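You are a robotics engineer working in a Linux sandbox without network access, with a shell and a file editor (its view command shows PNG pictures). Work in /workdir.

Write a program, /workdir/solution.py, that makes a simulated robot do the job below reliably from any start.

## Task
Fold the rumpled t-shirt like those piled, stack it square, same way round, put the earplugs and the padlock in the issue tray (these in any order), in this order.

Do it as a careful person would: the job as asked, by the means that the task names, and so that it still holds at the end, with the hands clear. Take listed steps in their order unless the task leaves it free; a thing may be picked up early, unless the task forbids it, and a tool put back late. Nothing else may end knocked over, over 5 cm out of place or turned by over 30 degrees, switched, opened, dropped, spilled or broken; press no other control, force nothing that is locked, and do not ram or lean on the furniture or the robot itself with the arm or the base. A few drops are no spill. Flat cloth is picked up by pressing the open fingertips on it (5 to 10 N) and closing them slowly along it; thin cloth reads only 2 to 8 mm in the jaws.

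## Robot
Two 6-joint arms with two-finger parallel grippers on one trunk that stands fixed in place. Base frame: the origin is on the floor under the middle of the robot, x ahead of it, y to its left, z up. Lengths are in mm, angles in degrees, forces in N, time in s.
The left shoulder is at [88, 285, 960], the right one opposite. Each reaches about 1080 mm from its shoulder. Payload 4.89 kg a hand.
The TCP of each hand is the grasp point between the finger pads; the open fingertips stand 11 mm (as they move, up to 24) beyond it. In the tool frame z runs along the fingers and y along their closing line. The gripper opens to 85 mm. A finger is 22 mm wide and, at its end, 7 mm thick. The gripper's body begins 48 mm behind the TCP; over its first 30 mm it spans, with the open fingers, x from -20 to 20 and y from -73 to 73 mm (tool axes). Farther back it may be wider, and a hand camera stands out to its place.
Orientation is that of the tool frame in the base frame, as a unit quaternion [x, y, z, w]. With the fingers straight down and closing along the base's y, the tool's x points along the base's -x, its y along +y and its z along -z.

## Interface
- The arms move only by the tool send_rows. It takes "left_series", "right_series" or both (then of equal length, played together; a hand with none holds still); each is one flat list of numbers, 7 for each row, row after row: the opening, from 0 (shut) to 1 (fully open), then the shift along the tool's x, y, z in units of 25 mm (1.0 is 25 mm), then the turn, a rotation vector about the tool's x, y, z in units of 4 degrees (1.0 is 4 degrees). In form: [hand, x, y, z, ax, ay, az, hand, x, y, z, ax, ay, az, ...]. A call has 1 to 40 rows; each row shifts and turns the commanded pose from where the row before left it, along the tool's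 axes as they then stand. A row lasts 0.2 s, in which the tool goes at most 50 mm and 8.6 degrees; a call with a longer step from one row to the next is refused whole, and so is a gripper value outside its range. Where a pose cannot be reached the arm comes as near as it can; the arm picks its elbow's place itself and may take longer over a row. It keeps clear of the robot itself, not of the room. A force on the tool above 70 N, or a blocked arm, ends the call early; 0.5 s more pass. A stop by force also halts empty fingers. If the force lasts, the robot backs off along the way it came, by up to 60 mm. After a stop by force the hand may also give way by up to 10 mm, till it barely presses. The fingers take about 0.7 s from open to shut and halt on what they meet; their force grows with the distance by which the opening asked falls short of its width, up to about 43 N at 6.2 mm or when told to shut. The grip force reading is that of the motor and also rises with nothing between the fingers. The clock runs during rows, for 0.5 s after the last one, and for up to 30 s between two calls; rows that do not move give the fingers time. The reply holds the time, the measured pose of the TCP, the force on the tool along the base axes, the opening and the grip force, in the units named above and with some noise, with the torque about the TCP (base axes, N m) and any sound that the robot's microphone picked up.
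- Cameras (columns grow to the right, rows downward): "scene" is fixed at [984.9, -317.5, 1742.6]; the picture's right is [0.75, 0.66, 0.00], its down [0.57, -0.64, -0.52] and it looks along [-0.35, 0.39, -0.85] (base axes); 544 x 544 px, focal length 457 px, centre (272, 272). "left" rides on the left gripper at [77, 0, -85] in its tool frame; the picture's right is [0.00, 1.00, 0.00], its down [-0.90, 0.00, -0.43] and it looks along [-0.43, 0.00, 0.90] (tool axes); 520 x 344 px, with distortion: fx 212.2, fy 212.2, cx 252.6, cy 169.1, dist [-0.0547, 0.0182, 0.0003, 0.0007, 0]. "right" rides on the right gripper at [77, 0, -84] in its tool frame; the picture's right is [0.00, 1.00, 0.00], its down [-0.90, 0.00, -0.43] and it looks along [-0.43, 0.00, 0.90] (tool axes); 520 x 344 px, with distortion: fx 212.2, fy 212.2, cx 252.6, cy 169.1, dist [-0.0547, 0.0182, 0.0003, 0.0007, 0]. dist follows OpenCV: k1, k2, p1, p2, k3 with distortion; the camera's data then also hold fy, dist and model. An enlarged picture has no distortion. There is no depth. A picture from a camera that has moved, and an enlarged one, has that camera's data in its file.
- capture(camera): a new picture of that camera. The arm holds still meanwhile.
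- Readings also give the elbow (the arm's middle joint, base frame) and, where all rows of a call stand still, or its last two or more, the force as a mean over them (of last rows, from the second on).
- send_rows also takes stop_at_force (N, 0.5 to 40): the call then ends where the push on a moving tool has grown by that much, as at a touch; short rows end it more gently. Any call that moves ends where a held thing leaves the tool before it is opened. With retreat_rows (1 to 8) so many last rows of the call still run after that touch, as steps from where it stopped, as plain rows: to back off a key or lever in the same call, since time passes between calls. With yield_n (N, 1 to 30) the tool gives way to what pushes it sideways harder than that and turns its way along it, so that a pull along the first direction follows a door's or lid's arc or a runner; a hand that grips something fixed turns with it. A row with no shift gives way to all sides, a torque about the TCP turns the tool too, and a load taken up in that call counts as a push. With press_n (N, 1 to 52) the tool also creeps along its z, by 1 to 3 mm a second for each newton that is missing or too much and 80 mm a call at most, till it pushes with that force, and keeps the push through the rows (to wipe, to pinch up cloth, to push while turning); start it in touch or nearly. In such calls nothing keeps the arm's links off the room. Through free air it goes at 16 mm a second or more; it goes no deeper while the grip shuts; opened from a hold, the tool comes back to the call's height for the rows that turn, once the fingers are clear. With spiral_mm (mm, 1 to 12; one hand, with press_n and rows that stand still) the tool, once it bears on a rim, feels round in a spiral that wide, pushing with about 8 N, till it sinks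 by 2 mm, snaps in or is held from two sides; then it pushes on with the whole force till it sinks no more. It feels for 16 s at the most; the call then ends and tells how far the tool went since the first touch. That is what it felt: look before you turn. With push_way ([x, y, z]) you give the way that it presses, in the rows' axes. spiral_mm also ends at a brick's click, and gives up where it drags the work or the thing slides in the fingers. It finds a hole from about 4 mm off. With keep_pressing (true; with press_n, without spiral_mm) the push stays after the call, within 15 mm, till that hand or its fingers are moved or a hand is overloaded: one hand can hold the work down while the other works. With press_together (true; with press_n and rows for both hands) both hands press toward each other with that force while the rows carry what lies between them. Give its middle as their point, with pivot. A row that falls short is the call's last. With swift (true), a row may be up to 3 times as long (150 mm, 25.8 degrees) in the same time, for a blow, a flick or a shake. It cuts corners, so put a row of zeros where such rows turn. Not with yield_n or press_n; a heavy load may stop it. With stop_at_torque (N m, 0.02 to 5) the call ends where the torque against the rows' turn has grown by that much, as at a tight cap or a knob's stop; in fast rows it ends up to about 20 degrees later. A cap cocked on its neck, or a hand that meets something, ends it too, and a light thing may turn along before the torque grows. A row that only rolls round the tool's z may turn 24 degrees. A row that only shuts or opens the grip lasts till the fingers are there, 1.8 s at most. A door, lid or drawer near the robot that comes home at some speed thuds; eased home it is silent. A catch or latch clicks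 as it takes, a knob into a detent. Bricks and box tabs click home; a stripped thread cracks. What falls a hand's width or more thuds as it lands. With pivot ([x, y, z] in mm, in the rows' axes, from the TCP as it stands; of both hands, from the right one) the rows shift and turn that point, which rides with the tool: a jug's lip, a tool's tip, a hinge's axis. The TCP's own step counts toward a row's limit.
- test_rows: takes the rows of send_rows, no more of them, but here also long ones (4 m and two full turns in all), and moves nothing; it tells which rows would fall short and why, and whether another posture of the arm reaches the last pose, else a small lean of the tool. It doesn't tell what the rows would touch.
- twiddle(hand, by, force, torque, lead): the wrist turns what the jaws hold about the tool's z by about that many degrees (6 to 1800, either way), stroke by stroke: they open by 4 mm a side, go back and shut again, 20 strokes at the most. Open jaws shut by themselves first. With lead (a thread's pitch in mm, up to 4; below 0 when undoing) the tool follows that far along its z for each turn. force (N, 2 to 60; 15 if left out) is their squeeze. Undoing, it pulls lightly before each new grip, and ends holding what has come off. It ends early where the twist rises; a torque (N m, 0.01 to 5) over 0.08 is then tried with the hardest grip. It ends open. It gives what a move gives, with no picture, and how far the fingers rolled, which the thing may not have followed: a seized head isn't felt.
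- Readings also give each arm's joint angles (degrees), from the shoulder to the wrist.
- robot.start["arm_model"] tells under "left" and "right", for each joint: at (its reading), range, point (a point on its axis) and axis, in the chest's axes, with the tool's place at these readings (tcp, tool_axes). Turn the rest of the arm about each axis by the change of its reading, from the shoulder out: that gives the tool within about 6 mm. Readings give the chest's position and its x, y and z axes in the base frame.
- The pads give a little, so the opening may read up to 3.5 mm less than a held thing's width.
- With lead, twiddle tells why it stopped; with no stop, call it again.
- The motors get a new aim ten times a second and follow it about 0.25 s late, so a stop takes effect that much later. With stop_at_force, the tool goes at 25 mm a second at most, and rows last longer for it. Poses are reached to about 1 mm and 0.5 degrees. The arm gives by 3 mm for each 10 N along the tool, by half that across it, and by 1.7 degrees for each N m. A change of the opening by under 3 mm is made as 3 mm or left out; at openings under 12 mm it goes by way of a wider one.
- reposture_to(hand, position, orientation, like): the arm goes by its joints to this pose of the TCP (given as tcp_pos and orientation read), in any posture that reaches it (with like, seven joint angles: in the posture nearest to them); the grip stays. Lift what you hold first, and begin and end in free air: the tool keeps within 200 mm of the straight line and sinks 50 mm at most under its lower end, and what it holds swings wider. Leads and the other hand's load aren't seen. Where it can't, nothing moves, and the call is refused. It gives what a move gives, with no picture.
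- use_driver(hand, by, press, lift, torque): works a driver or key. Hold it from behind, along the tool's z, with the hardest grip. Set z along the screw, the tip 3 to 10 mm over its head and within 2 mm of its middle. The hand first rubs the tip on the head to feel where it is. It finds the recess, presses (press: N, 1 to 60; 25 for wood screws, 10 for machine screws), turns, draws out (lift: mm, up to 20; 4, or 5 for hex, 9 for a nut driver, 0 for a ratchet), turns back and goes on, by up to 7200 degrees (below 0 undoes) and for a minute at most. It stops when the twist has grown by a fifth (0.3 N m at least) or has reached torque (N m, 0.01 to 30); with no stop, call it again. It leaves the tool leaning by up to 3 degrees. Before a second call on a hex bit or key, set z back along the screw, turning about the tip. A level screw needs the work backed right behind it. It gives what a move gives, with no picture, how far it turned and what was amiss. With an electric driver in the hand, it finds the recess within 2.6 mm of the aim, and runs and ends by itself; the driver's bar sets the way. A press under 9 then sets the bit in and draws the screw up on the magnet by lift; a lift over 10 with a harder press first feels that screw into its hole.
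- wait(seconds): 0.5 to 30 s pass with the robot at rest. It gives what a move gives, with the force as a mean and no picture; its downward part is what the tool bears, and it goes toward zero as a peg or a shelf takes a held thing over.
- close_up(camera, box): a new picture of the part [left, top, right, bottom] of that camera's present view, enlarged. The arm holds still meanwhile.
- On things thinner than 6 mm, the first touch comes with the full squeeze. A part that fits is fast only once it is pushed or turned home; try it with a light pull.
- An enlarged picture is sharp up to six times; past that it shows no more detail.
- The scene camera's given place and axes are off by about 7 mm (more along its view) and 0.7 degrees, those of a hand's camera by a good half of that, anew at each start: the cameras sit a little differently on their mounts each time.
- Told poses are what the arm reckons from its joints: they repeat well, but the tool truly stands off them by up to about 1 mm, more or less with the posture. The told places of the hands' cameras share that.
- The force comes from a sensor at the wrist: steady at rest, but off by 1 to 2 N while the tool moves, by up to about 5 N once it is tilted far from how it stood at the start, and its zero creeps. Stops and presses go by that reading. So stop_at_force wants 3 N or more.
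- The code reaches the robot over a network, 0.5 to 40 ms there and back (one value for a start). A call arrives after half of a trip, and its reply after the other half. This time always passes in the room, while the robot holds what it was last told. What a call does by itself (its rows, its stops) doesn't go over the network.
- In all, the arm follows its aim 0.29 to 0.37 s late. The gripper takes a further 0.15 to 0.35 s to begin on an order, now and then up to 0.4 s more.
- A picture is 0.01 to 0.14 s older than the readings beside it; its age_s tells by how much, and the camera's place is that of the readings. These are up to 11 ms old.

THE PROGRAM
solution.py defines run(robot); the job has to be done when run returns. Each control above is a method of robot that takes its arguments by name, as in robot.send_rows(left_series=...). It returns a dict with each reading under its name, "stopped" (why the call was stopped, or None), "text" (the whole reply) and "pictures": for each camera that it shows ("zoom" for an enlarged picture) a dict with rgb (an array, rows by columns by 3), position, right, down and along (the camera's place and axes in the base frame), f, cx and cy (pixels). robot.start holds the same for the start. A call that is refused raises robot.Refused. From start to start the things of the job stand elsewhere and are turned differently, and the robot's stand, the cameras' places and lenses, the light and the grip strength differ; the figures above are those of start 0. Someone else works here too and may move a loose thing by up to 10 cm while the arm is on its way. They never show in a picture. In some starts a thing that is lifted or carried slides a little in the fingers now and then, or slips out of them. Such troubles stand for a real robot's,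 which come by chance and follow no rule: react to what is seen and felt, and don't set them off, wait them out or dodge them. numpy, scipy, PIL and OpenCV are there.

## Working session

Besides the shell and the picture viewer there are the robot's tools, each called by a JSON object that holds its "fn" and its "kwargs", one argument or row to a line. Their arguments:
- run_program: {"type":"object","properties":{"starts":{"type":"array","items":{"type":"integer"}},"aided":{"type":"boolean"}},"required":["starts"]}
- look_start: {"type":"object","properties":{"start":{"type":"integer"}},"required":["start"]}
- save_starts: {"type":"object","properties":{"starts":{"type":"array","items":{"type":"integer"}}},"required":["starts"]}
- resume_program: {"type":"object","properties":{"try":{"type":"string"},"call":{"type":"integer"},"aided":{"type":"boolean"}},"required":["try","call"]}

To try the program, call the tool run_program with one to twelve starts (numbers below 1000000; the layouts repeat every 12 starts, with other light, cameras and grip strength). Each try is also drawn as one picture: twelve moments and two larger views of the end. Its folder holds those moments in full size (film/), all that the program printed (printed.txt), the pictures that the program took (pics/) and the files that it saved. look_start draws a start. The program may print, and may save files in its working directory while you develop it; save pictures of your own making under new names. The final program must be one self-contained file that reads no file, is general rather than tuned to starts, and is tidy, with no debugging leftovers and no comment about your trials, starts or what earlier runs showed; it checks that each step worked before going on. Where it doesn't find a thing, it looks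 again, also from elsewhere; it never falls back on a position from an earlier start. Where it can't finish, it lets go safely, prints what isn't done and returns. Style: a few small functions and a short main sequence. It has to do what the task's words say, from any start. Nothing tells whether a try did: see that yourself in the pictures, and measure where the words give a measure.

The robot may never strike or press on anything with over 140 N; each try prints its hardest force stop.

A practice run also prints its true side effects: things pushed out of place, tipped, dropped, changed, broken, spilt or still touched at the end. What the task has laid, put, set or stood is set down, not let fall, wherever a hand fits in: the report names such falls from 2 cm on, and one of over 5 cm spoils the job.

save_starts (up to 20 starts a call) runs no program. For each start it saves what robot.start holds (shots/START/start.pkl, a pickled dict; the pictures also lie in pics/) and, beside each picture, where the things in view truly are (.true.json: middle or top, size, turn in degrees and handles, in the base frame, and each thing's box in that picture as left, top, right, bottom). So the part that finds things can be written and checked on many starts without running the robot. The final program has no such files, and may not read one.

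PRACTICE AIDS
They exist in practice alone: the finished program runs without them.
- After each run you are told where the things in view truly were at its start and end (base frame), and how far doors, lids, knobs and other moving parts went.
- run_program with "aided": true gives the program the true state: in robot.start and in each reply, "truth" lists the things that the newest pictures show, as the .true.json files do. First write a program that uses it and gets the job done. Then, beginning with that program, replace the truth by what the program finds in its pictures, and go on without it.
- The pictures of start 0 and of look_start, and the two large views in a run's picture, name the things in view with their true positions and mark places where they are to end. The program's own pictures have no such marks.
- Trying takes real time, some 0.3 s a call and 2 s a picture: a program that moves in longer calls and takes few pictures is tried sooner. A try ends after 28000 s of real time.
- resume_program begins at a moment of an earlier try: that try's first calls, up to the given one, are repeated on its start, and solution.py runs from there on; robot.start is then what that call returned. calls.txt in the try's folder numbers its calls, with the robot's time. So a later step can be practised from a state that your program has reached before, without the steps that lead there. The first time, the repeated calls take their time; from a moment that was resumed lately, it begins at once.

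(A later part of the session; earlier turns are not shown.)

View /workdir/pics/all_right.png

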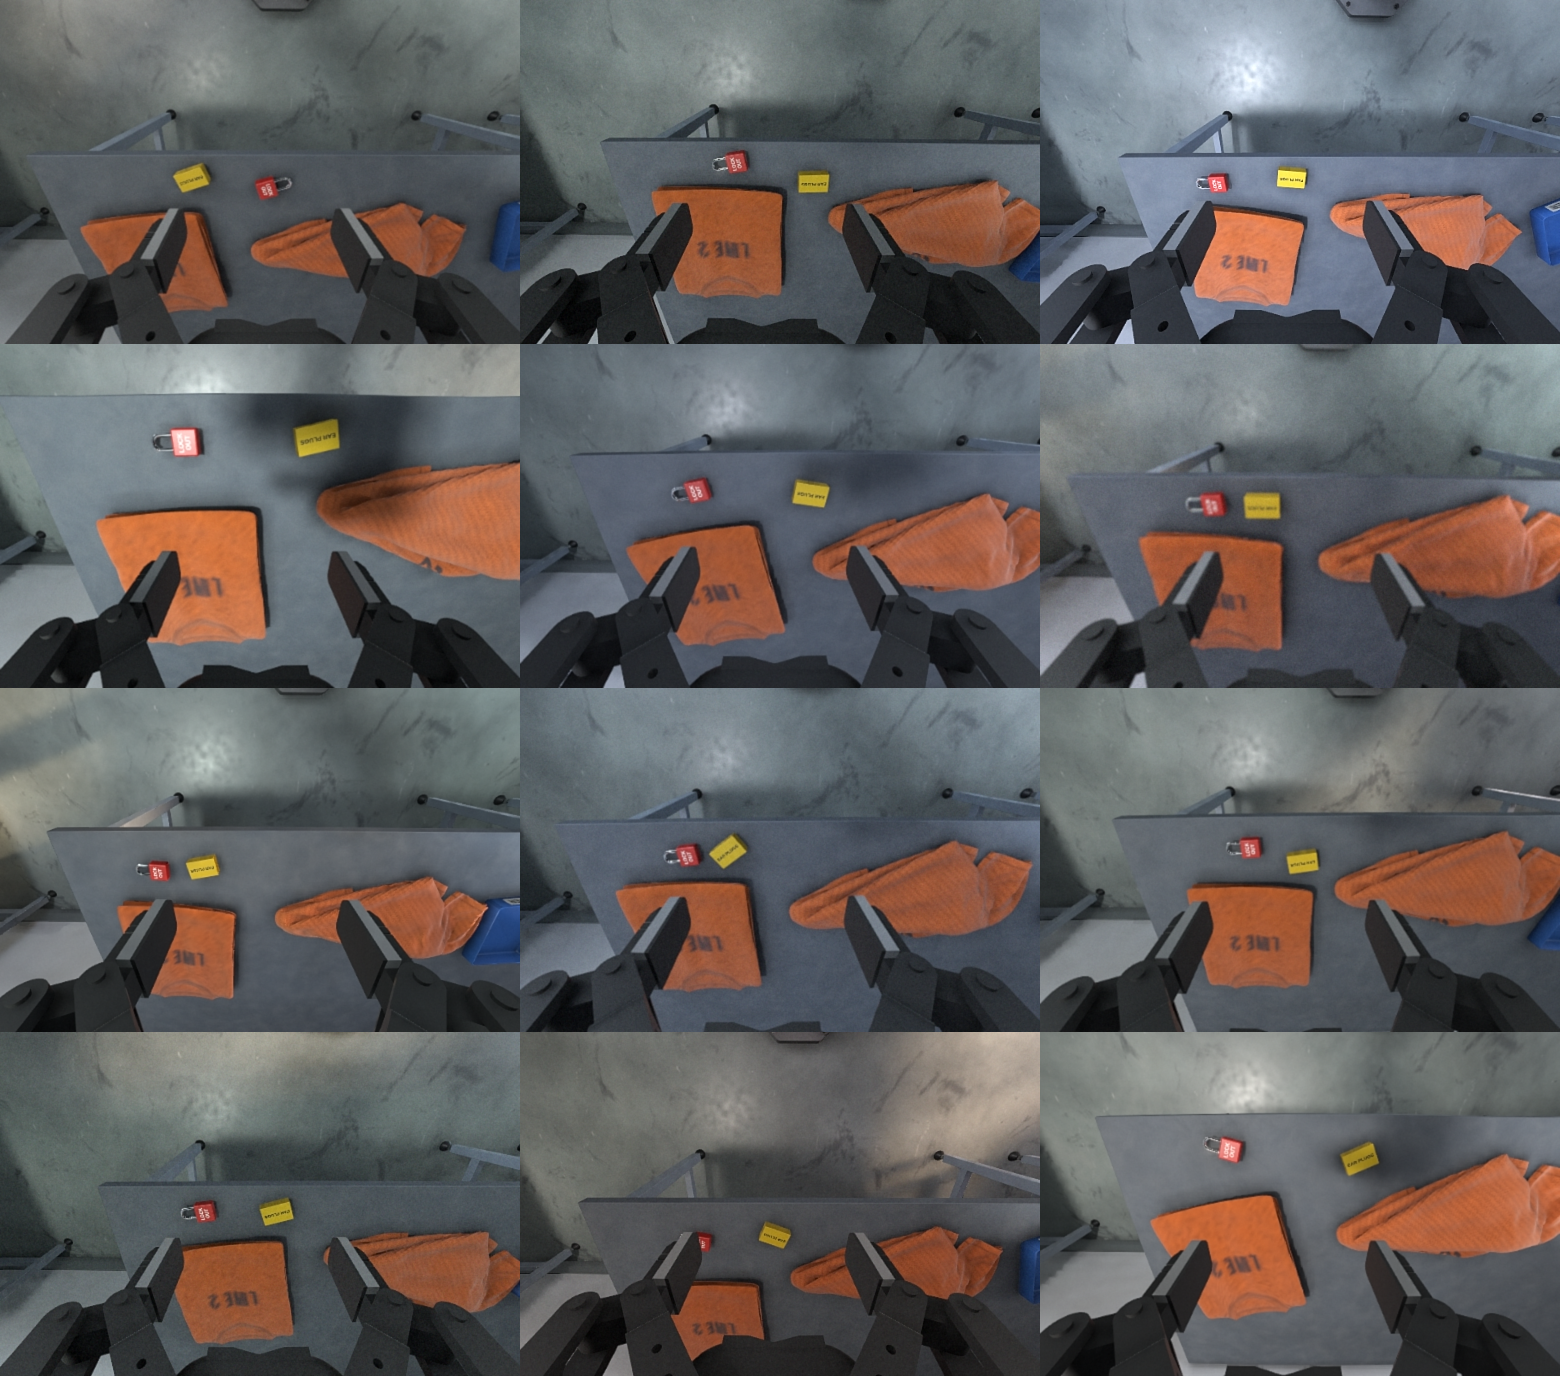

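```bash
mkdir -p /workdir/dev; cd /workdir; cat > dev/vis.py <<'EOF'
import numpy as np, cv2, json, pickle
from PIL import Image
def load(path):
    p=json.load(open(path.replace('.png','.json')))
    p['rgb']=np.array(Image.open(path).convert('RGB'))
    return p
def project(p,P):
    P=np.asarray(P,float)-np.asarray(p['position'])
    z=P@np.asarray(p['along']); z=np.where(z>1,z,np.nan)
    x=P@np.asarray(p['right'])/z; y=P@np.asarray(p['down'])/z
    if p.get('dist') is not None:
        k1,k2,p1,p2,k3=p['dist']; r2=x*x+y*y
        r2=np.where(r2<3.5,r2,np.nan)
        k=1+k1*r2+k2*r2*r2+k3*r2**3
        x,y=x*k+2*p1*x*y+p2*(r2+2*x*x), y*k+p1*(r2+2*y*y)+2*p2*x*y
    return np.stack([p['cx']+p['f']*x,p['cy']+p.get('fy',p['f'])*y],-1)
def ortho(p,z=740,x0=300,x1=1600,y0=-1000,y1=1000,s=2.0):
    # picture: up = +x, left = +y
    xs=np.arange(x1,x0,-s); ys=np.arange(y1,y0,-s)
    X,Y=np.meshgrid(xs,ys,indexing='ij')
    uv=np.nan_to_num(project(p,np.stack([X,Y,np.full_like(X,z)],-1)),nan=-9).astype(np.float32)
    return cv2.remap(p['rgb'],uv[...,0]-.5,uv[...,1]-.5,cv2.INTER_CUBIC)
def grid(im,x0=300,x1=1600,y0=-1000,y1=1000,s=2.0,step=100):
    im=np.ascontiguousarray(im)
    for x in range(int(np.ceil(x0/step))*step,int(x1),step):
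        r=int((x1-x)/s); 
        cv2.putText(im,str(x),(0,r+4),0,.35,(255,255,0),1)
        for y in range(int(np.ceil(y0/step))*step,int(y1),step):
            cv2.drawMarker(im,(int((y1-y)/s),r),(255,255,255),cv2.MARKER_CROSS,5,1)
    for y in range(int(np.ceil(y0/step))*step,int(y1),step):
        cv2.putText(im,str(y),(int((y1-y)/s)-12,10),0,.35,(255,255,0),1)
    return im
def sheet(ims,cols,path,scale=1):
    h=max(i.shape[0] for i in ims); w=max(i.shape[1] for i in ims)
    rows=(len(ims)+cols-1)//cols
    M=np.zeros((rows*h,cols*w,3),np.uint8)
    for k,i in enumerate(ims): M[(k//cols)*h:(k//cols)*h+i.shape[0],(k%cols)*w:(k%cols)*w+i.shape[1]]=i
    if scale!=1: M=cv2.resize(M,None,fx=scale,fy=scale,interpolation=cv2.INTER_AREA)
    Image.fromarray(M).save(path)
EOF
python3 -c "
import sys; sys.path.insert(0,'dev')
from vis import *
ims=[]
for i in range(12):
    d=pickle.load(open(f'shots/{i}/start.pkl','rb'))
    o=ortho(d['pictures']['scene'],s=3)
    for c in ('right','left'):
        h=ortho(d['pictures'][c],s=3)
        m=o.sum(2)==0
        o[m]=h[m]
    o=grid(o,s=3,step=200)
    for y in (420,-420):
        for r in (925,1055): cv2.circle(o,(int((1000-y)/3),int((1600-60)/3)),int(r/3),(0,255,0),1)
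    ims.append(o)
sheet(ims,3,'pics/ortho.png')
"
```

```text
(no output)
```

View /workdir/pics/ortho.png

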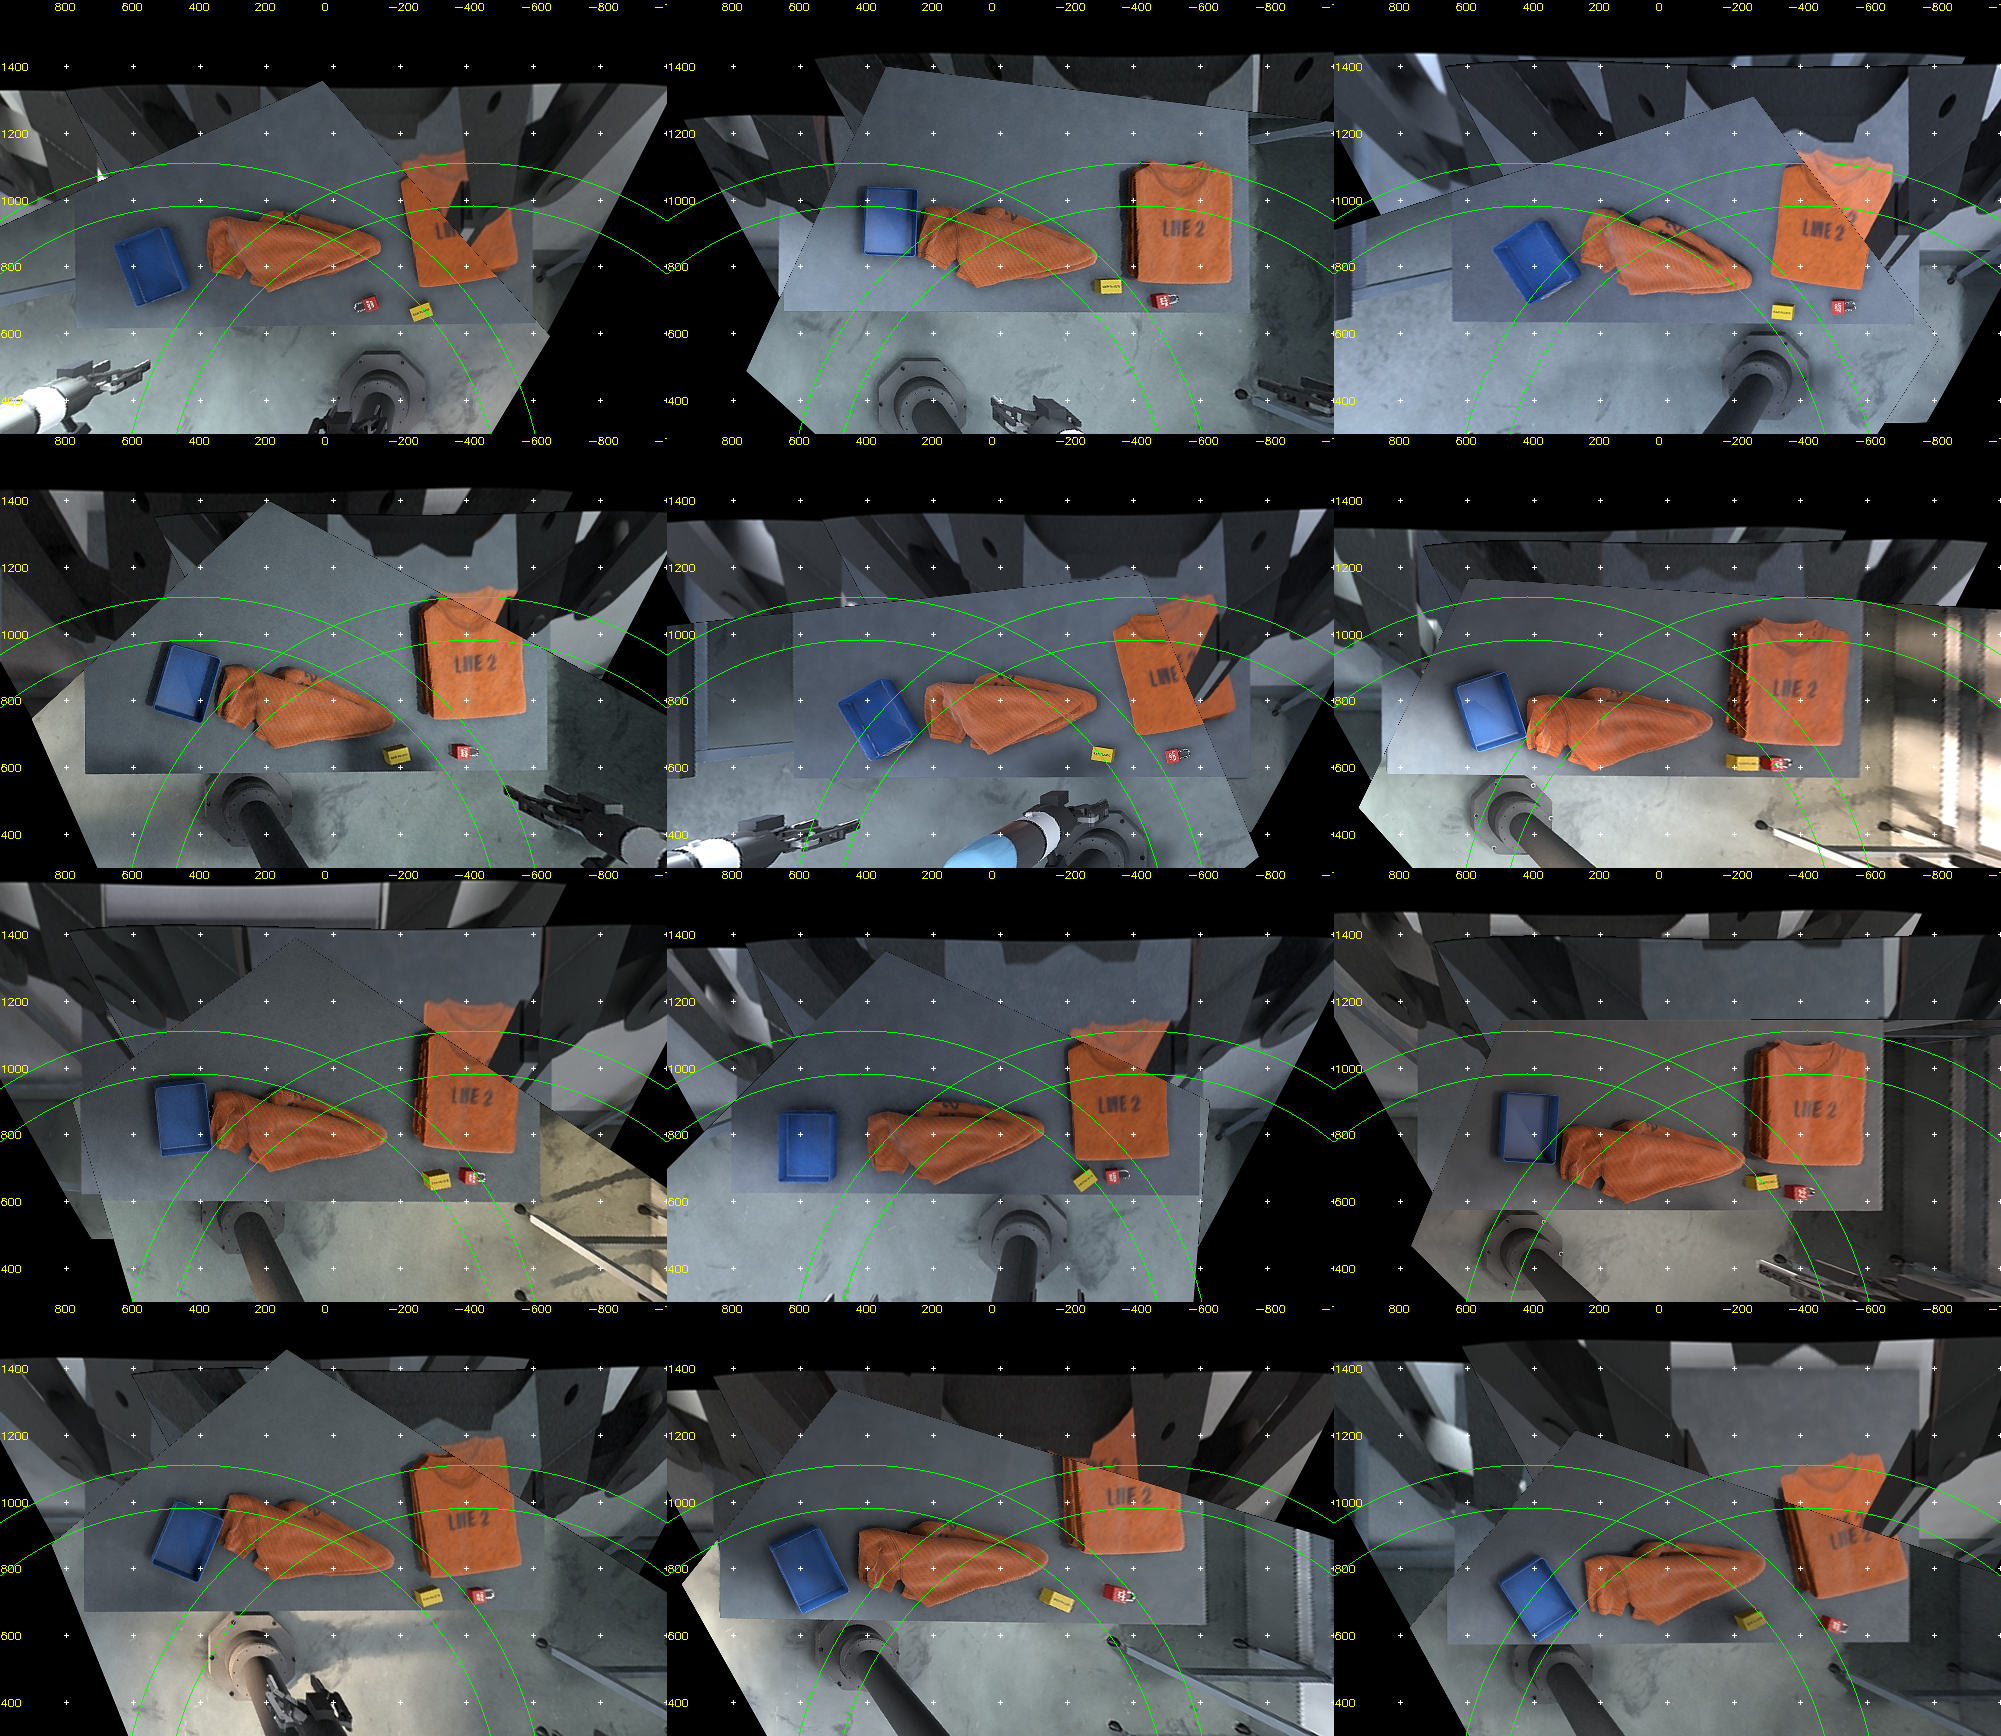

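```bash
cd /workdir; cat > dev/lib0.py <<'EOF'
import numpy as np, cv2, pickle
from scipy.spatial.transform import Rotation as Rot, Slerp
HANDS=('left','right')
DOWN=Rot.from_quat([0,1,0,0])
def Rz(a): return Rot.from_euler('z',a,degrees=True)
def aim(yaw=0,tilt=0,toward=0):
    """fingers down, turned by yaw, then leaned so that the tips point toward the heading"""
    t=np.radians(toward)
    return Rot.from_rotvec(np.radians(tilt)*np.array([np.sin(t),-np.cos(t),0]))*Rz(yaw)*DOWN
class Bot:
    def __init__(s,robot):
        s.r=robot; s.last=robot.start; s.truth=robot.start.get('truth')
        s.grip={h:(1.0 if s.last[h+'_gripper_width']>80 else 0.0 if s.last[h+'_gripper_force']>10 else s.last[h+'_gripper_width']/85) for h in HANDS}
        s.sync()
    def sync(s):
        s.p={h:np.array(s.last[h+'_tcp_pos'],float) for h in HANDS}
        s.R={h:Rot.from_quat(s.last[h+'_orientation']) for h in HANDS}
    def note(s,rep):
        if 'left_tcp_pos' in rep: s.last=rep
        if rep.get('truth'): s.truth=rep['truth']
        return rep
    def play(s,paths,**kw):
        """paths: hand -> list of (pos,R,grip), one per row"""
        n=len(next(iter(paths.values())))
        for a in range(0,n,40):
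            args={}
            for h,path in paths.items():
                rows=[]
                for p,R,g in path[a:a+40]:
                    rows+=[float(g),*(s.R[h].inv().apply(p-s.p[h])/25),*((s.R[h].inv()*R).as_rotvec(degrees=True)/4)]
                    s.p[h],s.R[h],s.grip[h]=np.array(p,float),R,g
                args[h+'_series']=[float(v) for v in rows]
            rep=s.note(s.r.send_rows(**args,**kw))
            if rep['stopped']:
                print('stopped:',rep['stopped']); s.sync(); return rep
            if 'press_n' in kw: s.sync()
        return rep
    def go(s,step=45,turn=8,n=1,**kw):
        """left=[(pos,R,grip),...] waypoints, same count per hand; None keeps"""
        ways={h:kw.pop(h) for h in HANDS if h in kw}
        ways={h:(w if isinstance(w,list) else [w]) for h,w in ways.items()}
        cur={h:(s.p[h],s.R[h],s.grip[h]) for h in ways}
        paths={h:[] for h in ways}
        for k in range(len(next(iter(ways.values())))):
            nxt={}
            for h in ways:
                w=tuple(ways[h][k])+(None,None)
                nxt[h]=(cur[h][0] if w[0] is None else np.array(w[0],float),cur[h][1] if w[1] is None else w[1],cur[h][2] if w[2] is None else w[2])
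            m=int(np.ceil(max([n]+[max(np.linalg.norm(nxt[h][0]-cur[h][0])/step,np.degrees((cur[h][1].inv()*nxt[h][1]).magnitude())/turn) for h in ways])))
            for h in ways:
                rv=(cur[h][1].inv()*nxt[h][1]).as_rotvec()
                for i in range(1,m+1):
                    t=i/m
                    paths[h].append((cur[h][0]*(1-t)+nxt[h][0]*t,cur[h][1]*Rot.from_rotvec(rv*t),cur[h][2]*(1-t)+nxt[h][2]*t))
            cur=nxt
        return s.play(paths,**kw)
    def show(s,tag=''):
        L=s.last
        print(tag,'t',L['time'],*[f"| {h[0]} {L[h+'_tcp_pos']} err {np.round(np.array(L[h+'_tcp_pos'])-s.p[h],0)} F {L[h+'_contact_force']} w {L[h+'_gripper_width']} g {L[h+'_gripper_force']}" for h in HANDS])
    def cap(s,c): return s.note(s.r.capture(camera=c))['pictures'][c]
    def zoom(s,c,box): return s.note(s.r.close_up(camera=c,box=[float(b) for b in box]))['pictures']['zoom']
    def shirt(s):
        return [t for t in s.truth if 'rumpled' in t['name']][0]
EOF
cat > dev/e1.py <<'EOF'
def run(robot):
    b=Bot(robot)
    print(b.truth)
    c=np.array(b.shirt()['centre'])
    rep=b.go(left=([c[0]+30,c[1]+150,980],aim(0,-25,0)),right=([800,-400,1100],aim(0,-15,0)))
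    print(rep['text']); print(rep.keys(), rep['pictures'].keys())
    b.cap('left'); b.cap('right')
    z=b.zoom('left',[150,30,400,200]); print(z['rgb'].shape)
    b.zoom('right',[150,30,400,344])
    b.go(left=([c[0]-50,c[1]+450,1100],aim()),right=([c[0]+30,c[1],1050],aim(0,-20,0)))
    b.cap('right'); b.zoom('right',[130,30,400,200])
    b.show()
    b.go(right=([600,-400,1100],aim()))
    b.zoom('scene',[200,200,480,480])
    rep=b.note(robot.wait(seconds=5)); print(rep['text'])
EOF
cat dev/lib0.py dev/e1.py > solution.py
```

```text
(no output)
```

{"fn": "run_program", "kwargs": {
  "starts": [8],
  "aided": true
}}

```text
start 8: the program ran to its end; ended at 14 s after 11 calls; force stops 0; side effects: none; picture: runs/002_start8/film.png
truly, at the start (base frame, mm): rumpled orange t-shirt middle [728.0, 80.0, 759.0], its own corners (two of the hem, then the upper outer ends) [[628.0, 205.0, 743.0], [730.0, 20.0, 755.0], [690.0, 140.0, 741.0], [698.0, 311.0, 741.0]], the middle of its top edge [763.0, 168.0, 742.0], 25% lying open; earplugs middle [663.0, -265.0, 751.0], turned -82.0 degrees; issue tray top [820.0, 431.0, 744.0], turned -93.0 degrees; padlock middle [632.0, -387.0, 750.0], turned -178.0 degrees
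truly, at the end (base frame, mm): rumpled orange t-shirt middle [728.0, 80.0, 759.0], its own corners (two of the hem, then the upper outer ends) [[628.0, 205.0, 743.0], [730.0, 20.0, 755.0], [690.0, 140.0, 741.0], [698.0, 311.0, 741.0]], the middle of its top edge [763.0, 168.0, 742.0], 25% lying open; earplugs middle [663.0, -265.0, 751.0], turned -82.0 degrees; issue tray top [820.0, 431.0, 744.0], turned -93.0 degrees; padlock middle [632.0, -387.0, 750.0], turned -178.0 degrees; issue tray middle [820.0, 431.0, 757.0], turned -93.0 degrees
}, {'name': 'padlock', 'centre': [632.0, -387.0, 750.0], 'size': [40.0, 74.0, 20.0], 'yaw': -178.0, 'tilt': 0, 'foot_top_z': [740.0, 760.0]}]
time: 2.1
left_tcp_pos: [757.8, 229.7, 981.0]
left_orientation: [0.001, 0.977, -0.001, -0.215]
left_contact_force: [-0.5, 1.2, 0.0]
left_torque: [-0.18, -0.01, 0.04]
left_gripper_width: 85.2
left_gripper_force: 0.0
left_joint angles: [4.0, 50.5, 0.0, 37.7, 63.5, 88.3, 3.5]
left_elbow: [387.0, 390.0, 1230.0]
right_tcp_pos: [799.7, -400.7, 1100.4]
right_orientation: [0.0, 0.992, 0.003, -0.129]
right_contact_force: [-0.1, 0.2, 0.0]
right_torque: [-0.04, 0.02, -0.02]
right_gripper_width: 85.2
right_gripper_force: 0.0
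right_joint angles: [-8.3, 49.1, 0.0, 22.8, 57.2, 91.9, -8.2]
right_elbow: [379.1, -460.1, 1237.9]
left joints allow a turn about the tool's z of: [170.0, -170.0]
right joints allow a turn about the tool's z of: [180.0, -160.0]
chest position: [-0.1, 0.2, 960.2]
chest axes: [[1.0, 0.0, 0.0001], [0.0, 1.0, -0.0001], [-0.0001, 0.0001, 1.0]]
dict_keys(['stopped', 'text', 'time', 'left_tcp_pos', 'left_orientation', 'left_contact_force', 'left_torque', 'left_gripper_width', 'left_gripper_force', 'left_joint angles', 'left_elbow', 'right_tcp_pos', 'right_orientation', 'right_contact_force', 'right_torque', 'right_gripper_width', 'right_gripper_force', 'right_joint angles', 'right_elbow', "left joints allow a turn about the tool's z of", "right joints allow a turn about the tool's z of", 'chest position', 'chest axes', 'truth', 'pictures']) dict_keys([])
(347, 520, 3)
 t 4.1 | l [714.0, 394.1, 1045.6] err [  36. -136.  -54.] F [0.2, 0.6, -0.4] w 85.2 g 0.0 | r [776.8, -149.5, 1073.7] err [  19. -230.   24.] F [0.6, 0.9, -0.5] w 85.2 g 0.1
time: 13.8
left_tcp_pos: [714.1, 394.0, 1045.1]
left_orientation: [0.0, 0.995, -0.001, -0.1]
left_contact_force: [-0.1, 0.9, -0.8]
left_mean force: [-0.07, 0.84, -0.63]
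left_torque: [-0.16, 0.03, 0.03]
left_gripper_width: 85.2
left_gripper_force: 0.0
left_joint angles: [-8.9, 28.3, 0.0, 66.4, 83.3, 91.7, -8.7]
left_elbow: [260.0, 444.0, 1333.9]
right_tcp_pos: [616.2, -629.9, 1114.9]
right_orientation: [0.001, 1.0, 0.0, 0.024]
right_contact_force: [1.0, 0.6, -0.4]
right_mean force: [1.11, 0.54, -0.55]
right_torque: [-0.09, 0.15, -0.01]
right_gripper_width: 85.2
right_gripper_force: 0.0
right_joint angles: [-34.4, 10.4, 0.0, 83.3, 96.0, 88.4, -34.2]
right_elbow: [126.9, -458.0, 1377.9]
chest position: [0.0, 0.1, 960.2]
chest axes: [[1.0, 0.0, 0.0], [0.0, 1.0, 0.0], [0.0, 0.0, 1.0]]
```

```bash
cd /workdir; ls -R | grep -v shots | head -100
```

```text
.:
dev
pics
runs
solution.py
start0

./dev:
e1.py
lib0.py
vis.py

./pics:
all_left.png
all_right.png
all_scene.png
ortho.png

./runs:
002_start8

./runs/002_start8:
calls.txt
film
film.png
pics
printed.txt
solution.py

./runs/002_start8/film:
00_0s.png
01_0s.png
02_8s.png
03_8s.png
04_8s.png
05_8s.png
06_14s.png
07_14s.png
08_14s.png
09_14s.png
10_14s.png
11_14s.png

./runs/002_start8/pics:
000_left.json
000_left.png
000_right.json
000_right.png
000_scene.json
000_scene.png
002_left.json
002_left.png
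003_right.json
003_right.png
004_zoom.json
004_zoom.png
005_zoom.json
005_zoom.png
007_right.json
007_right.png
008_zoom.json
008_zoom.png
011_zoom.json
011_zoom.png

0
1
10
11
2
3
4
5
6
7
8
9

pics
start.pkl

000_left.json
000_left.png
000_left.true.json
000_right.json
000_right.png
000_right.true.json
000_scene.json
000_scene.png
000_scene.true.json

pics
start.pkl

000_left.json
000_left.png
000_left.true.json
000_right.json
000_right.png
000_right.true.json
```

```bash
cd /workdir; cat runs/002_start8/calls.txt | cut -c1-300; head -c 1500 runs/002_start8/printed.txt; python3 -c "
import sys; sys.path.insert(0,'dev')
from vis import *
import glob
ims=[np.array(Image.open(f).convert('RGB')) for f in sorted(glob.glob('runs/002_start8/pics/0*png'))[3:]]
print([i.shape for i in ims])
sheet(ims,3,'pics/t.png')"
```

```text
1 2.1 s send_rows
2 2.1 s capture
3 2.1 s capture
4 2.2 s close_up
5 2.2 s close_up
6 4.1 s send_rows
7 4.1 s capture
8 4.1 s close_up
9 8.2 s send_rows
10 8.2 s close_up
11 13.8 s wait
[{'name': 'rumpled orange t-shirt', 'centre': [728.0, 80.0, 759.0], 'corners': [[814.0, 321.0, 748.0], [667.0, 323.0, 749.0], [709.0, -186.0, 754.0], [763.0, -168.0, 762.0]], 'top_z': 804.0, 'own_corners': [[628.0, 205.0, 743.0], [730.0, 20.0, 755.0], [690.0, 140.0, 741.0], [698.0, 311.0, 741.0]], 'lies_open': 0.25, 'neck': [763.0, 168.0, 742.0]}, {'name': 'earplugs', 'centre': [663.0, -265.0, 751.0], 'size': [60.0, 40.0, 22.0], 'yaw': -82.0, 'tilt': 0, 'foot_top_z': [740.0, 762.0]}, {'name': 'issue tray', 'top': [820.0, 431.0, 744.0], 'size': [144.0, 194.0], 'yaw': -93.0}, {'name': 'padlock', 'centre': [632.0, -387.0, 750.0], 'size': [40.0, 74.0, 20.0], 'yaw': -178.0, 'tilt': 0, 'foot_top_z': [740.0, 760.0]}]
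time: 2.1
left_tcp_pos: [757.8, 229.7, 981.0]
left_orientation: [0.001, 0.977, -0.001, -0.215]
left_contact_force: [-0.5, 1.2, 0.0]
left_torque: [-0.18, -0.01, 0.04]
left_gripper_width: 85.2
left_gripper_force: 0.0
left_joint angles: [4.0, 50.5, 0.0, 37.7, 63.5, 88.3, 3.5]
left_elbow: [387.0, 390.0, 1230.0]
right_tcp_pos: [799.7, -400.7, 1100.4]
right_orientation: [0.0, 0.992, 0.003, -0.129]
right_contact_force: [-0.1, 0.2, 0.0]
right_torque: [-0.04, 0.02, -0.02]
right_gripper_width: 85.2
right_gripper_force: 0.0
right_joint angles: [-8.3, 49.1, 0.0, 22.8, 57.2, 91.9, -8.2]
right_elbow: [379.1, -460.1, 1237.9]
left joints allow a turn about the tool's z of: [170.0, -170.0]
right joints allow a turn about the tool's z of: [180.0, -160.0]
chest position: [-0.1, 0.2, 960.2[(344, 520, 3), (344, 520, 3), (347, 520, 3), (347, 520, 3), (344, 520, 3), (347, 520, 3), (544, 544, 3)]
```

View /workdir/pics/t.png

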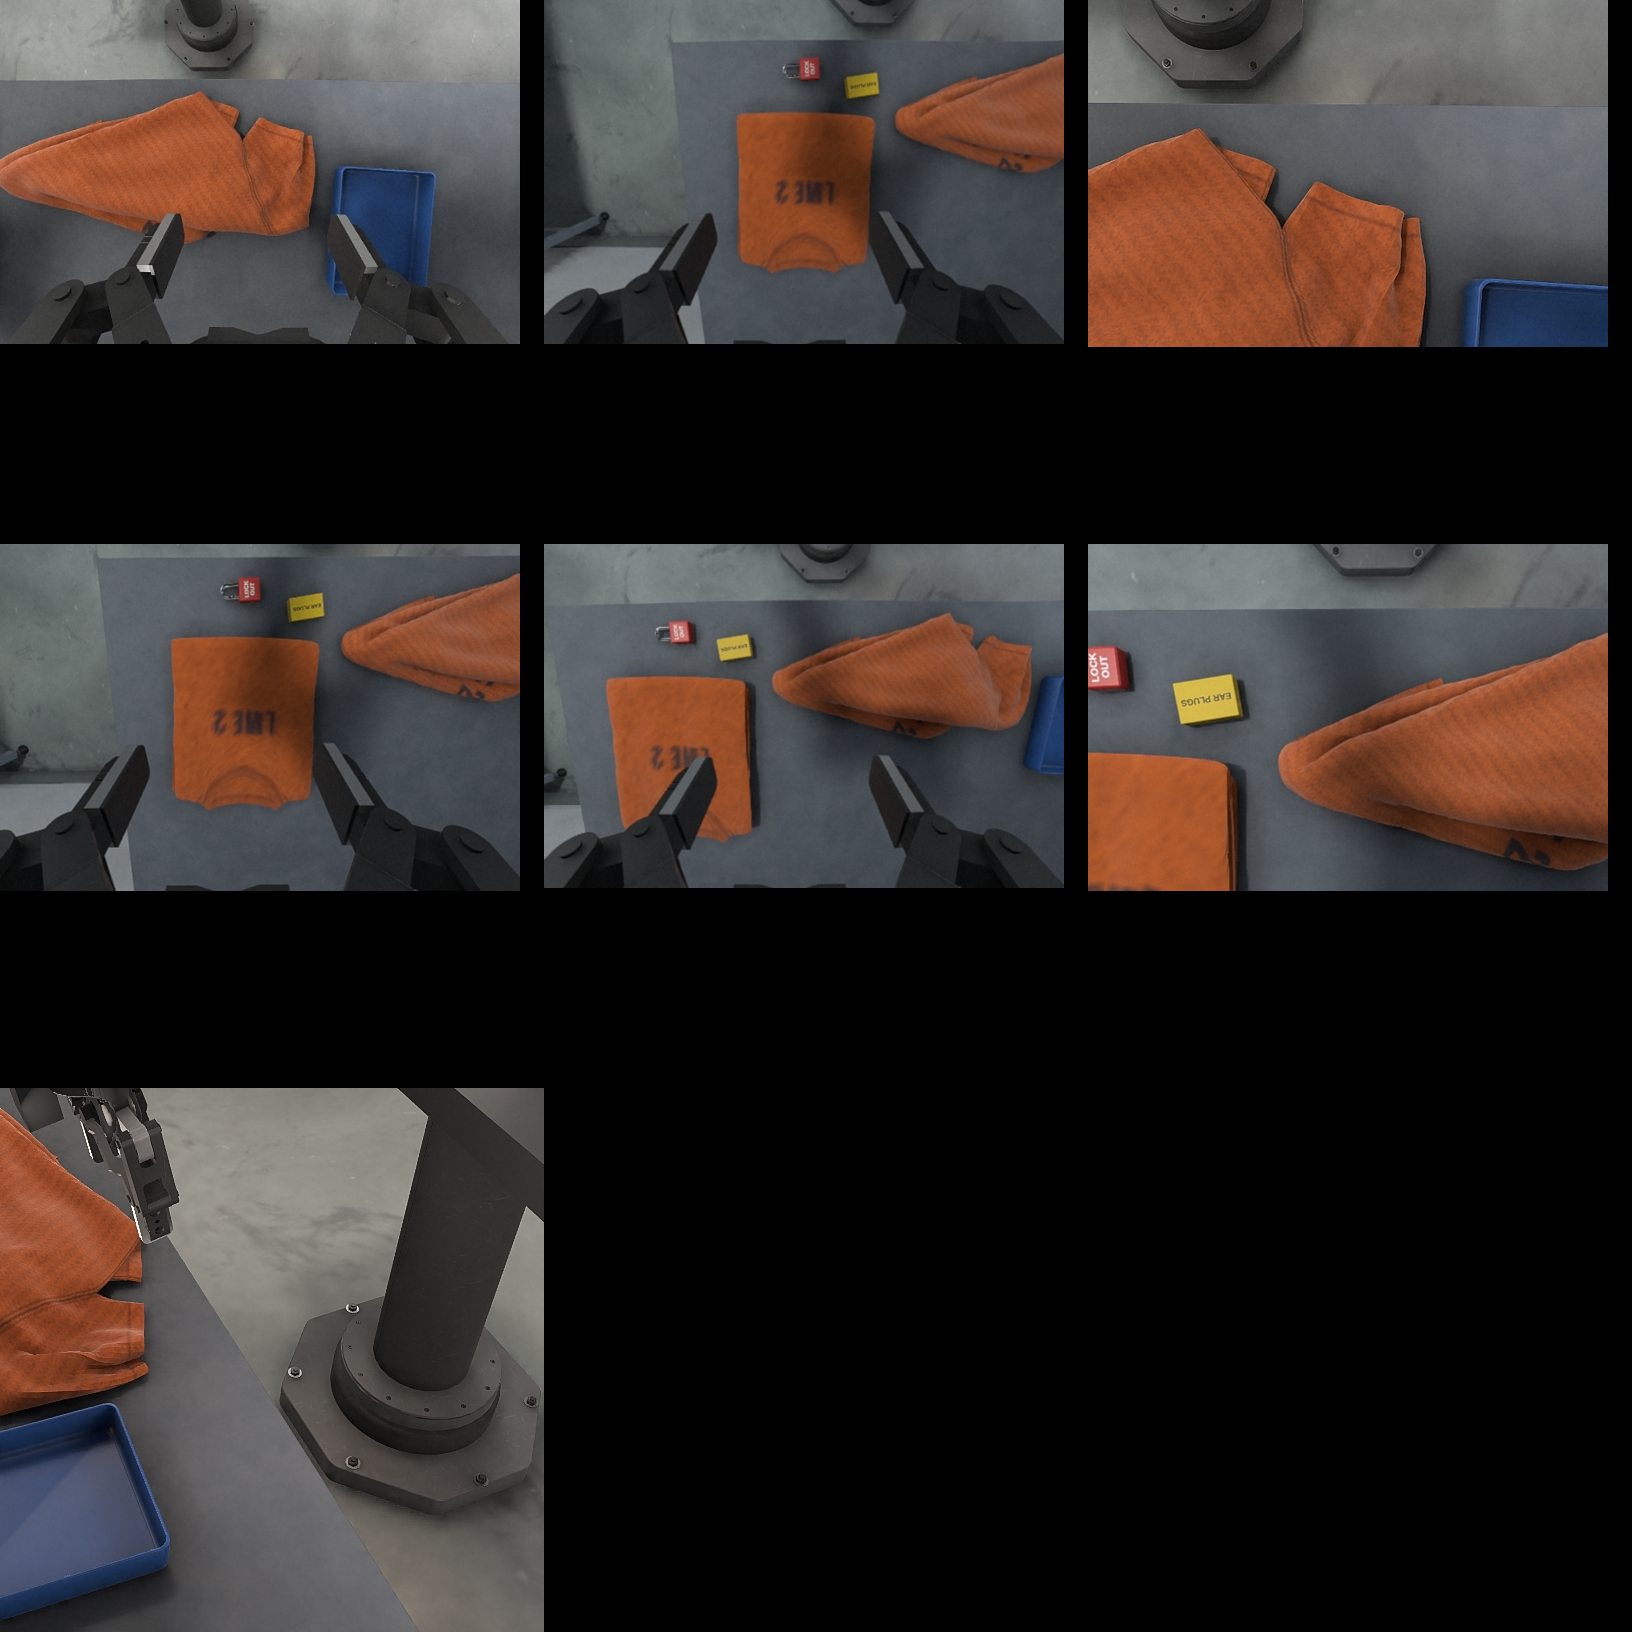

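View /workdir/runs/002_start8/film.png

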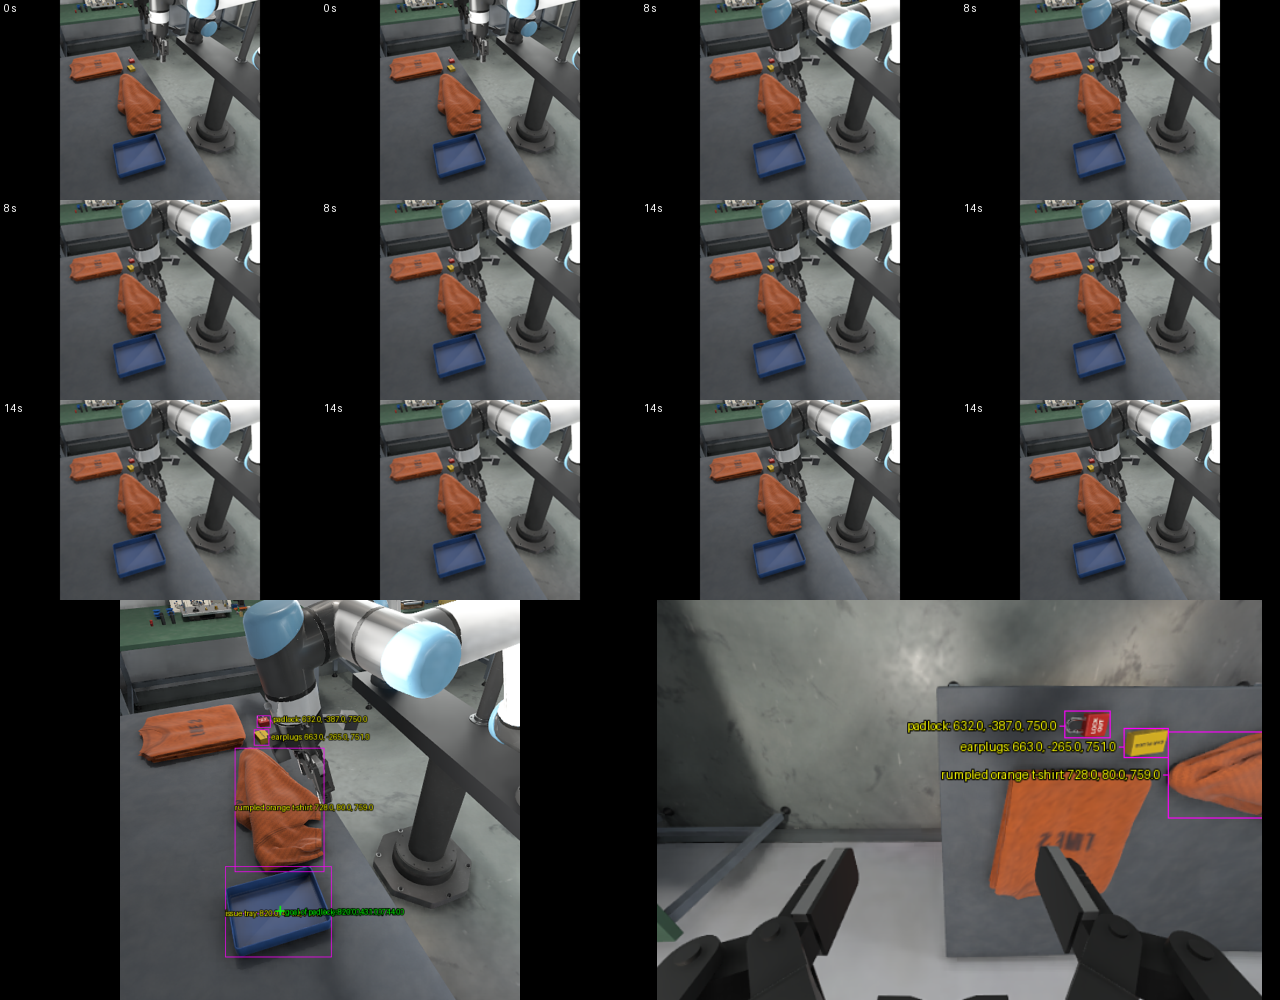

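```bash
cd /workdir; python3 - <<'EOF'
s=open('dev/lib0.py').read()
s=s.replace("class Bot:",'''def stretch(h,p,R):
    """shoulder to wrist distance; 817 at most"""
    side=1 if h=='left' else -1
    d=R.apply([0,0,1]); W=np.asarray(p,float)-242*d-[60,420*side,960]
    q=np.arctan2(W[1],W[0])+side*np.arcsin(134/np.hypot(W[0],W[1]))
    n=np.array([-np.sin(q),np.cos(q),0]); a=np.cross(d,n); a/=np.linalg.norm(a)
    w=W-100*a
    return np.linalg.norm(w-(w@n)*n)
class Bot:''')
s=s.replace("""            if 'press_n' in kw: s.sync()
""","""            if 'press_n' in kw: s.sync()
            elif max(np.linalg.norm(s.p[h]-s.last[h+'_tcp_pos']) for h in paths)>12:
                print('short:',[l for l in rep['text'].split('\\n') if not l.startswith(('left_','right_','chest'))]); s.sync(); return rep
""")
s+='''    def pinch(s,h,xy,R,wide=0.5,force=7,rows=10,z=740):
        s.go(**{h:([*xy,z+90],R,wide)})
        s.go(**{h:([*xy,z+40],R,wide)})
        s.go(**{h:([*xy,z+5],R,wide)},step=5,stop_at_force=4); s.show('touch')
        s.go(**{h:(None,None,wide)},n=3,press_n=force); s.show('pressed')
        s.go(**{h:[(None,None,0)]},n=rows,press_n=force); s.show('shut')
        s.go(**{h:[(None,None,0)]},n=2); s.show('shut2')
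'''
open('dev/lib0.py','w').write(s)
EOF
cat > dev/e1.py <<'EOF'
import time
def run(robot):
    b=Bot(robot)
    print(stretch('left',[757.8, 229.7, 981.0],aim(0,-25,0)),stretch('right',[776.8, -149.5, 1073.7],aim(0,-17,0)))
    H=np.array(b.shirt()['own_corners'][0])
    t0=time.time()
    b.go(right=([600,-400,1100],aim()))
    b.pinch('left',H[:2]+[22,-8],aim(0))
    b.cap('left')
    print(time.time()-t0)
    b.go(left=(b.p['left']+[0,0,100],),step=25); b.show(); b.cap('left'); b.cap('scene')
    print(time.time()-t0)
    b.go(left=([600,100,1250],),step=35); b.show();  b.cap('scene')
    b.go(left=([450,100,1400],aim(0,45,0)),step=35); b.show();  b.cap('scene')
    b.go(right=([450,-400,1000],aim(-90,80,90))); b.show(); b.cap('right')
    print(time.time()-t0, b.shirt())
EOF
cat dev/lib0.py dev/e1.py > solution.py
```

```text
(no output)
```

{"fn": "run_program", "kwargs": {
  "starts": [8],
  "aided": true
}}

```text
start 8: the program ran to its end; ended at 26 s after 17 calls; force stops 0; side effects: work shirt is still touched; picture: runs/003_start8/film.png
truly, at the start (base frame, mm): rumpled orange t-shirt middle [728.0, 80.0, 759.0], its own corners (two of the hem, then the upper outer ends) [[628.0, 205.0, 743.0], [730.0, 20.0, 755.0], [690.0, 140.0, 741.0], [698.0, 311.0, 741.0]], the middle of its top edge [763.0, 168.0, 742.0], 25% lying open; earplugs middle [663.0, -265.0, 751.0], turned -82.0 degrees; issue tray top [820.0, 431.0, 744.0], turned -93.0 degrees; padlock middle [632.0, -387.0, 750.0], turned -178.0 degrees
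truly, at the end (base frame, mm): rumpled orange t-shirt middle [495.0, 100.0, 1126.0], its own corners (two of the hem, then the upper outer ends) [[444.0, 103.0, 1368.0], [480.0, 132.0, 921.0], [520.0, 95.0, 803.0], [458.0, 140.0, 1223.0]], the middle of its top edge [490.0, 141.0, 1042.0], 7% lying open; earplugs middle [663.0, -265.0, 751.0], turned -82.0 degrees; issue tray top [820.0, 431.0, 744.0], turned -93.0 degrees; padlock middle [632.0, -387.0, 750.0], turned -178.0 degrees
774.122062544415 816.7639437082346
stopped: stopped in row 5 (left hand): the force on the tool changed by as much as was asked; the commanded pose now lies on the row's line, as far along as the tool got
touch t 5.8 | l [650.5, 197.2, 766.1] err [0. 0. 0.] F [-0.3, 0.8, 2.4] w 42.8 g 0.0 | r [599.9, -401.0, 1100.3] err [0. 0. 0.] F [0.6, -0.4, -0.9] w 85.2 g 0.1
pressed t 7.1 | l [650.2, 197.4, 765.6] err [0. 0. 0.] F [0.7, 0.2, 5.8] w 43.2 g 0.4 | r [599.8, -401.0, 1100.4] err [0. 0. 0.] F [0.3, -0.5, -0.7] w 85.2 g 0.1
shut t 14.7 | l [650.2, 196.5, 767.8] err [0. 0. 0.] F [0.8, -0.5, 6.7] w 3.6 g 15.7 | r [599.8, -401.0, 1100.4] err [0. 0. 0.] F [0.4, -0.8, -0.9] w 85.2 g 0.0
shut2 t 15.8 | l [650.2, 196.5, 767.8] err [0. 0. 0.] F [1.0, -0.9, 6.5] w 3.6 g 15.8 | r [599.8, -401.0, 1100.4] err [0. 0. 0.] F [0.3, -0.2, -1.0] w 85.2 g 0.1
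109.93934988975525
 t 17.3 | l [650.0, 197.1, 863.9] err [-0.  1. -4.] F [0.1, 0.5, -0.8] w 3.6 g 15.7 | r [599.9, -400.9, 1100.3] err [ 0.  0. -0.] F [0.3, 0.2, -0.4] w 85.2 g 0.1
123.90923714637756
 t 20.4 | l [600.8, 99.8, 1245.2] err [ 1. -0. -5.] F [0.2, 0.1, -1.6] w 3.2 g 14.7 | r [600.0, -401.0, 1100.2] err [ 0.  0. -0.] F [0.2, 0.1, -0.7] w 85.2 g 0.1
 t 22.5 | l [451.5, 99.5, 1395.3] err [ 2. -0. -5.] F [1.6, -1.2, 0.1] w 3.2 g 15.1 | r [600.1, -401.0, 1100.2] err [ 0.  0. -0.] F [0.9, 0.5, 0.0] w 85.2 g 0.1
 t 26.2 | l [451.2, 98.7, 1395.8] err [ 1. -1. -4.] F [0.8, -1.0, 0.5] w 3.2 g 15.0 | r [450.7, -399.5, 999.7] err [ 1.  0. -0.] F [-2.3, -0.5, 0.7] w 85.2 g 0.0
191.82250595092773 {'name': 'rumpled orange t-shirt', 'centre': [495.0, 100.0, 1126.0], 'corners': [[496.0, 220.0, 1194.0], [468.0, 222.0, 1221.0], [435.0, 18.0, 1003.0], [587.0, 28.0, 886.0]], 'top_z': 1400.0, 'own_corners': [[444.0, 103.0, 1368.0], [480.0, 132.0, 921.0], [520.0, 95.0, 803.0], [458.0, 140.0, 1223.0]], 'lies_open': 0.07, 'neck': [490.0, 141.0, 1042.0]}
```

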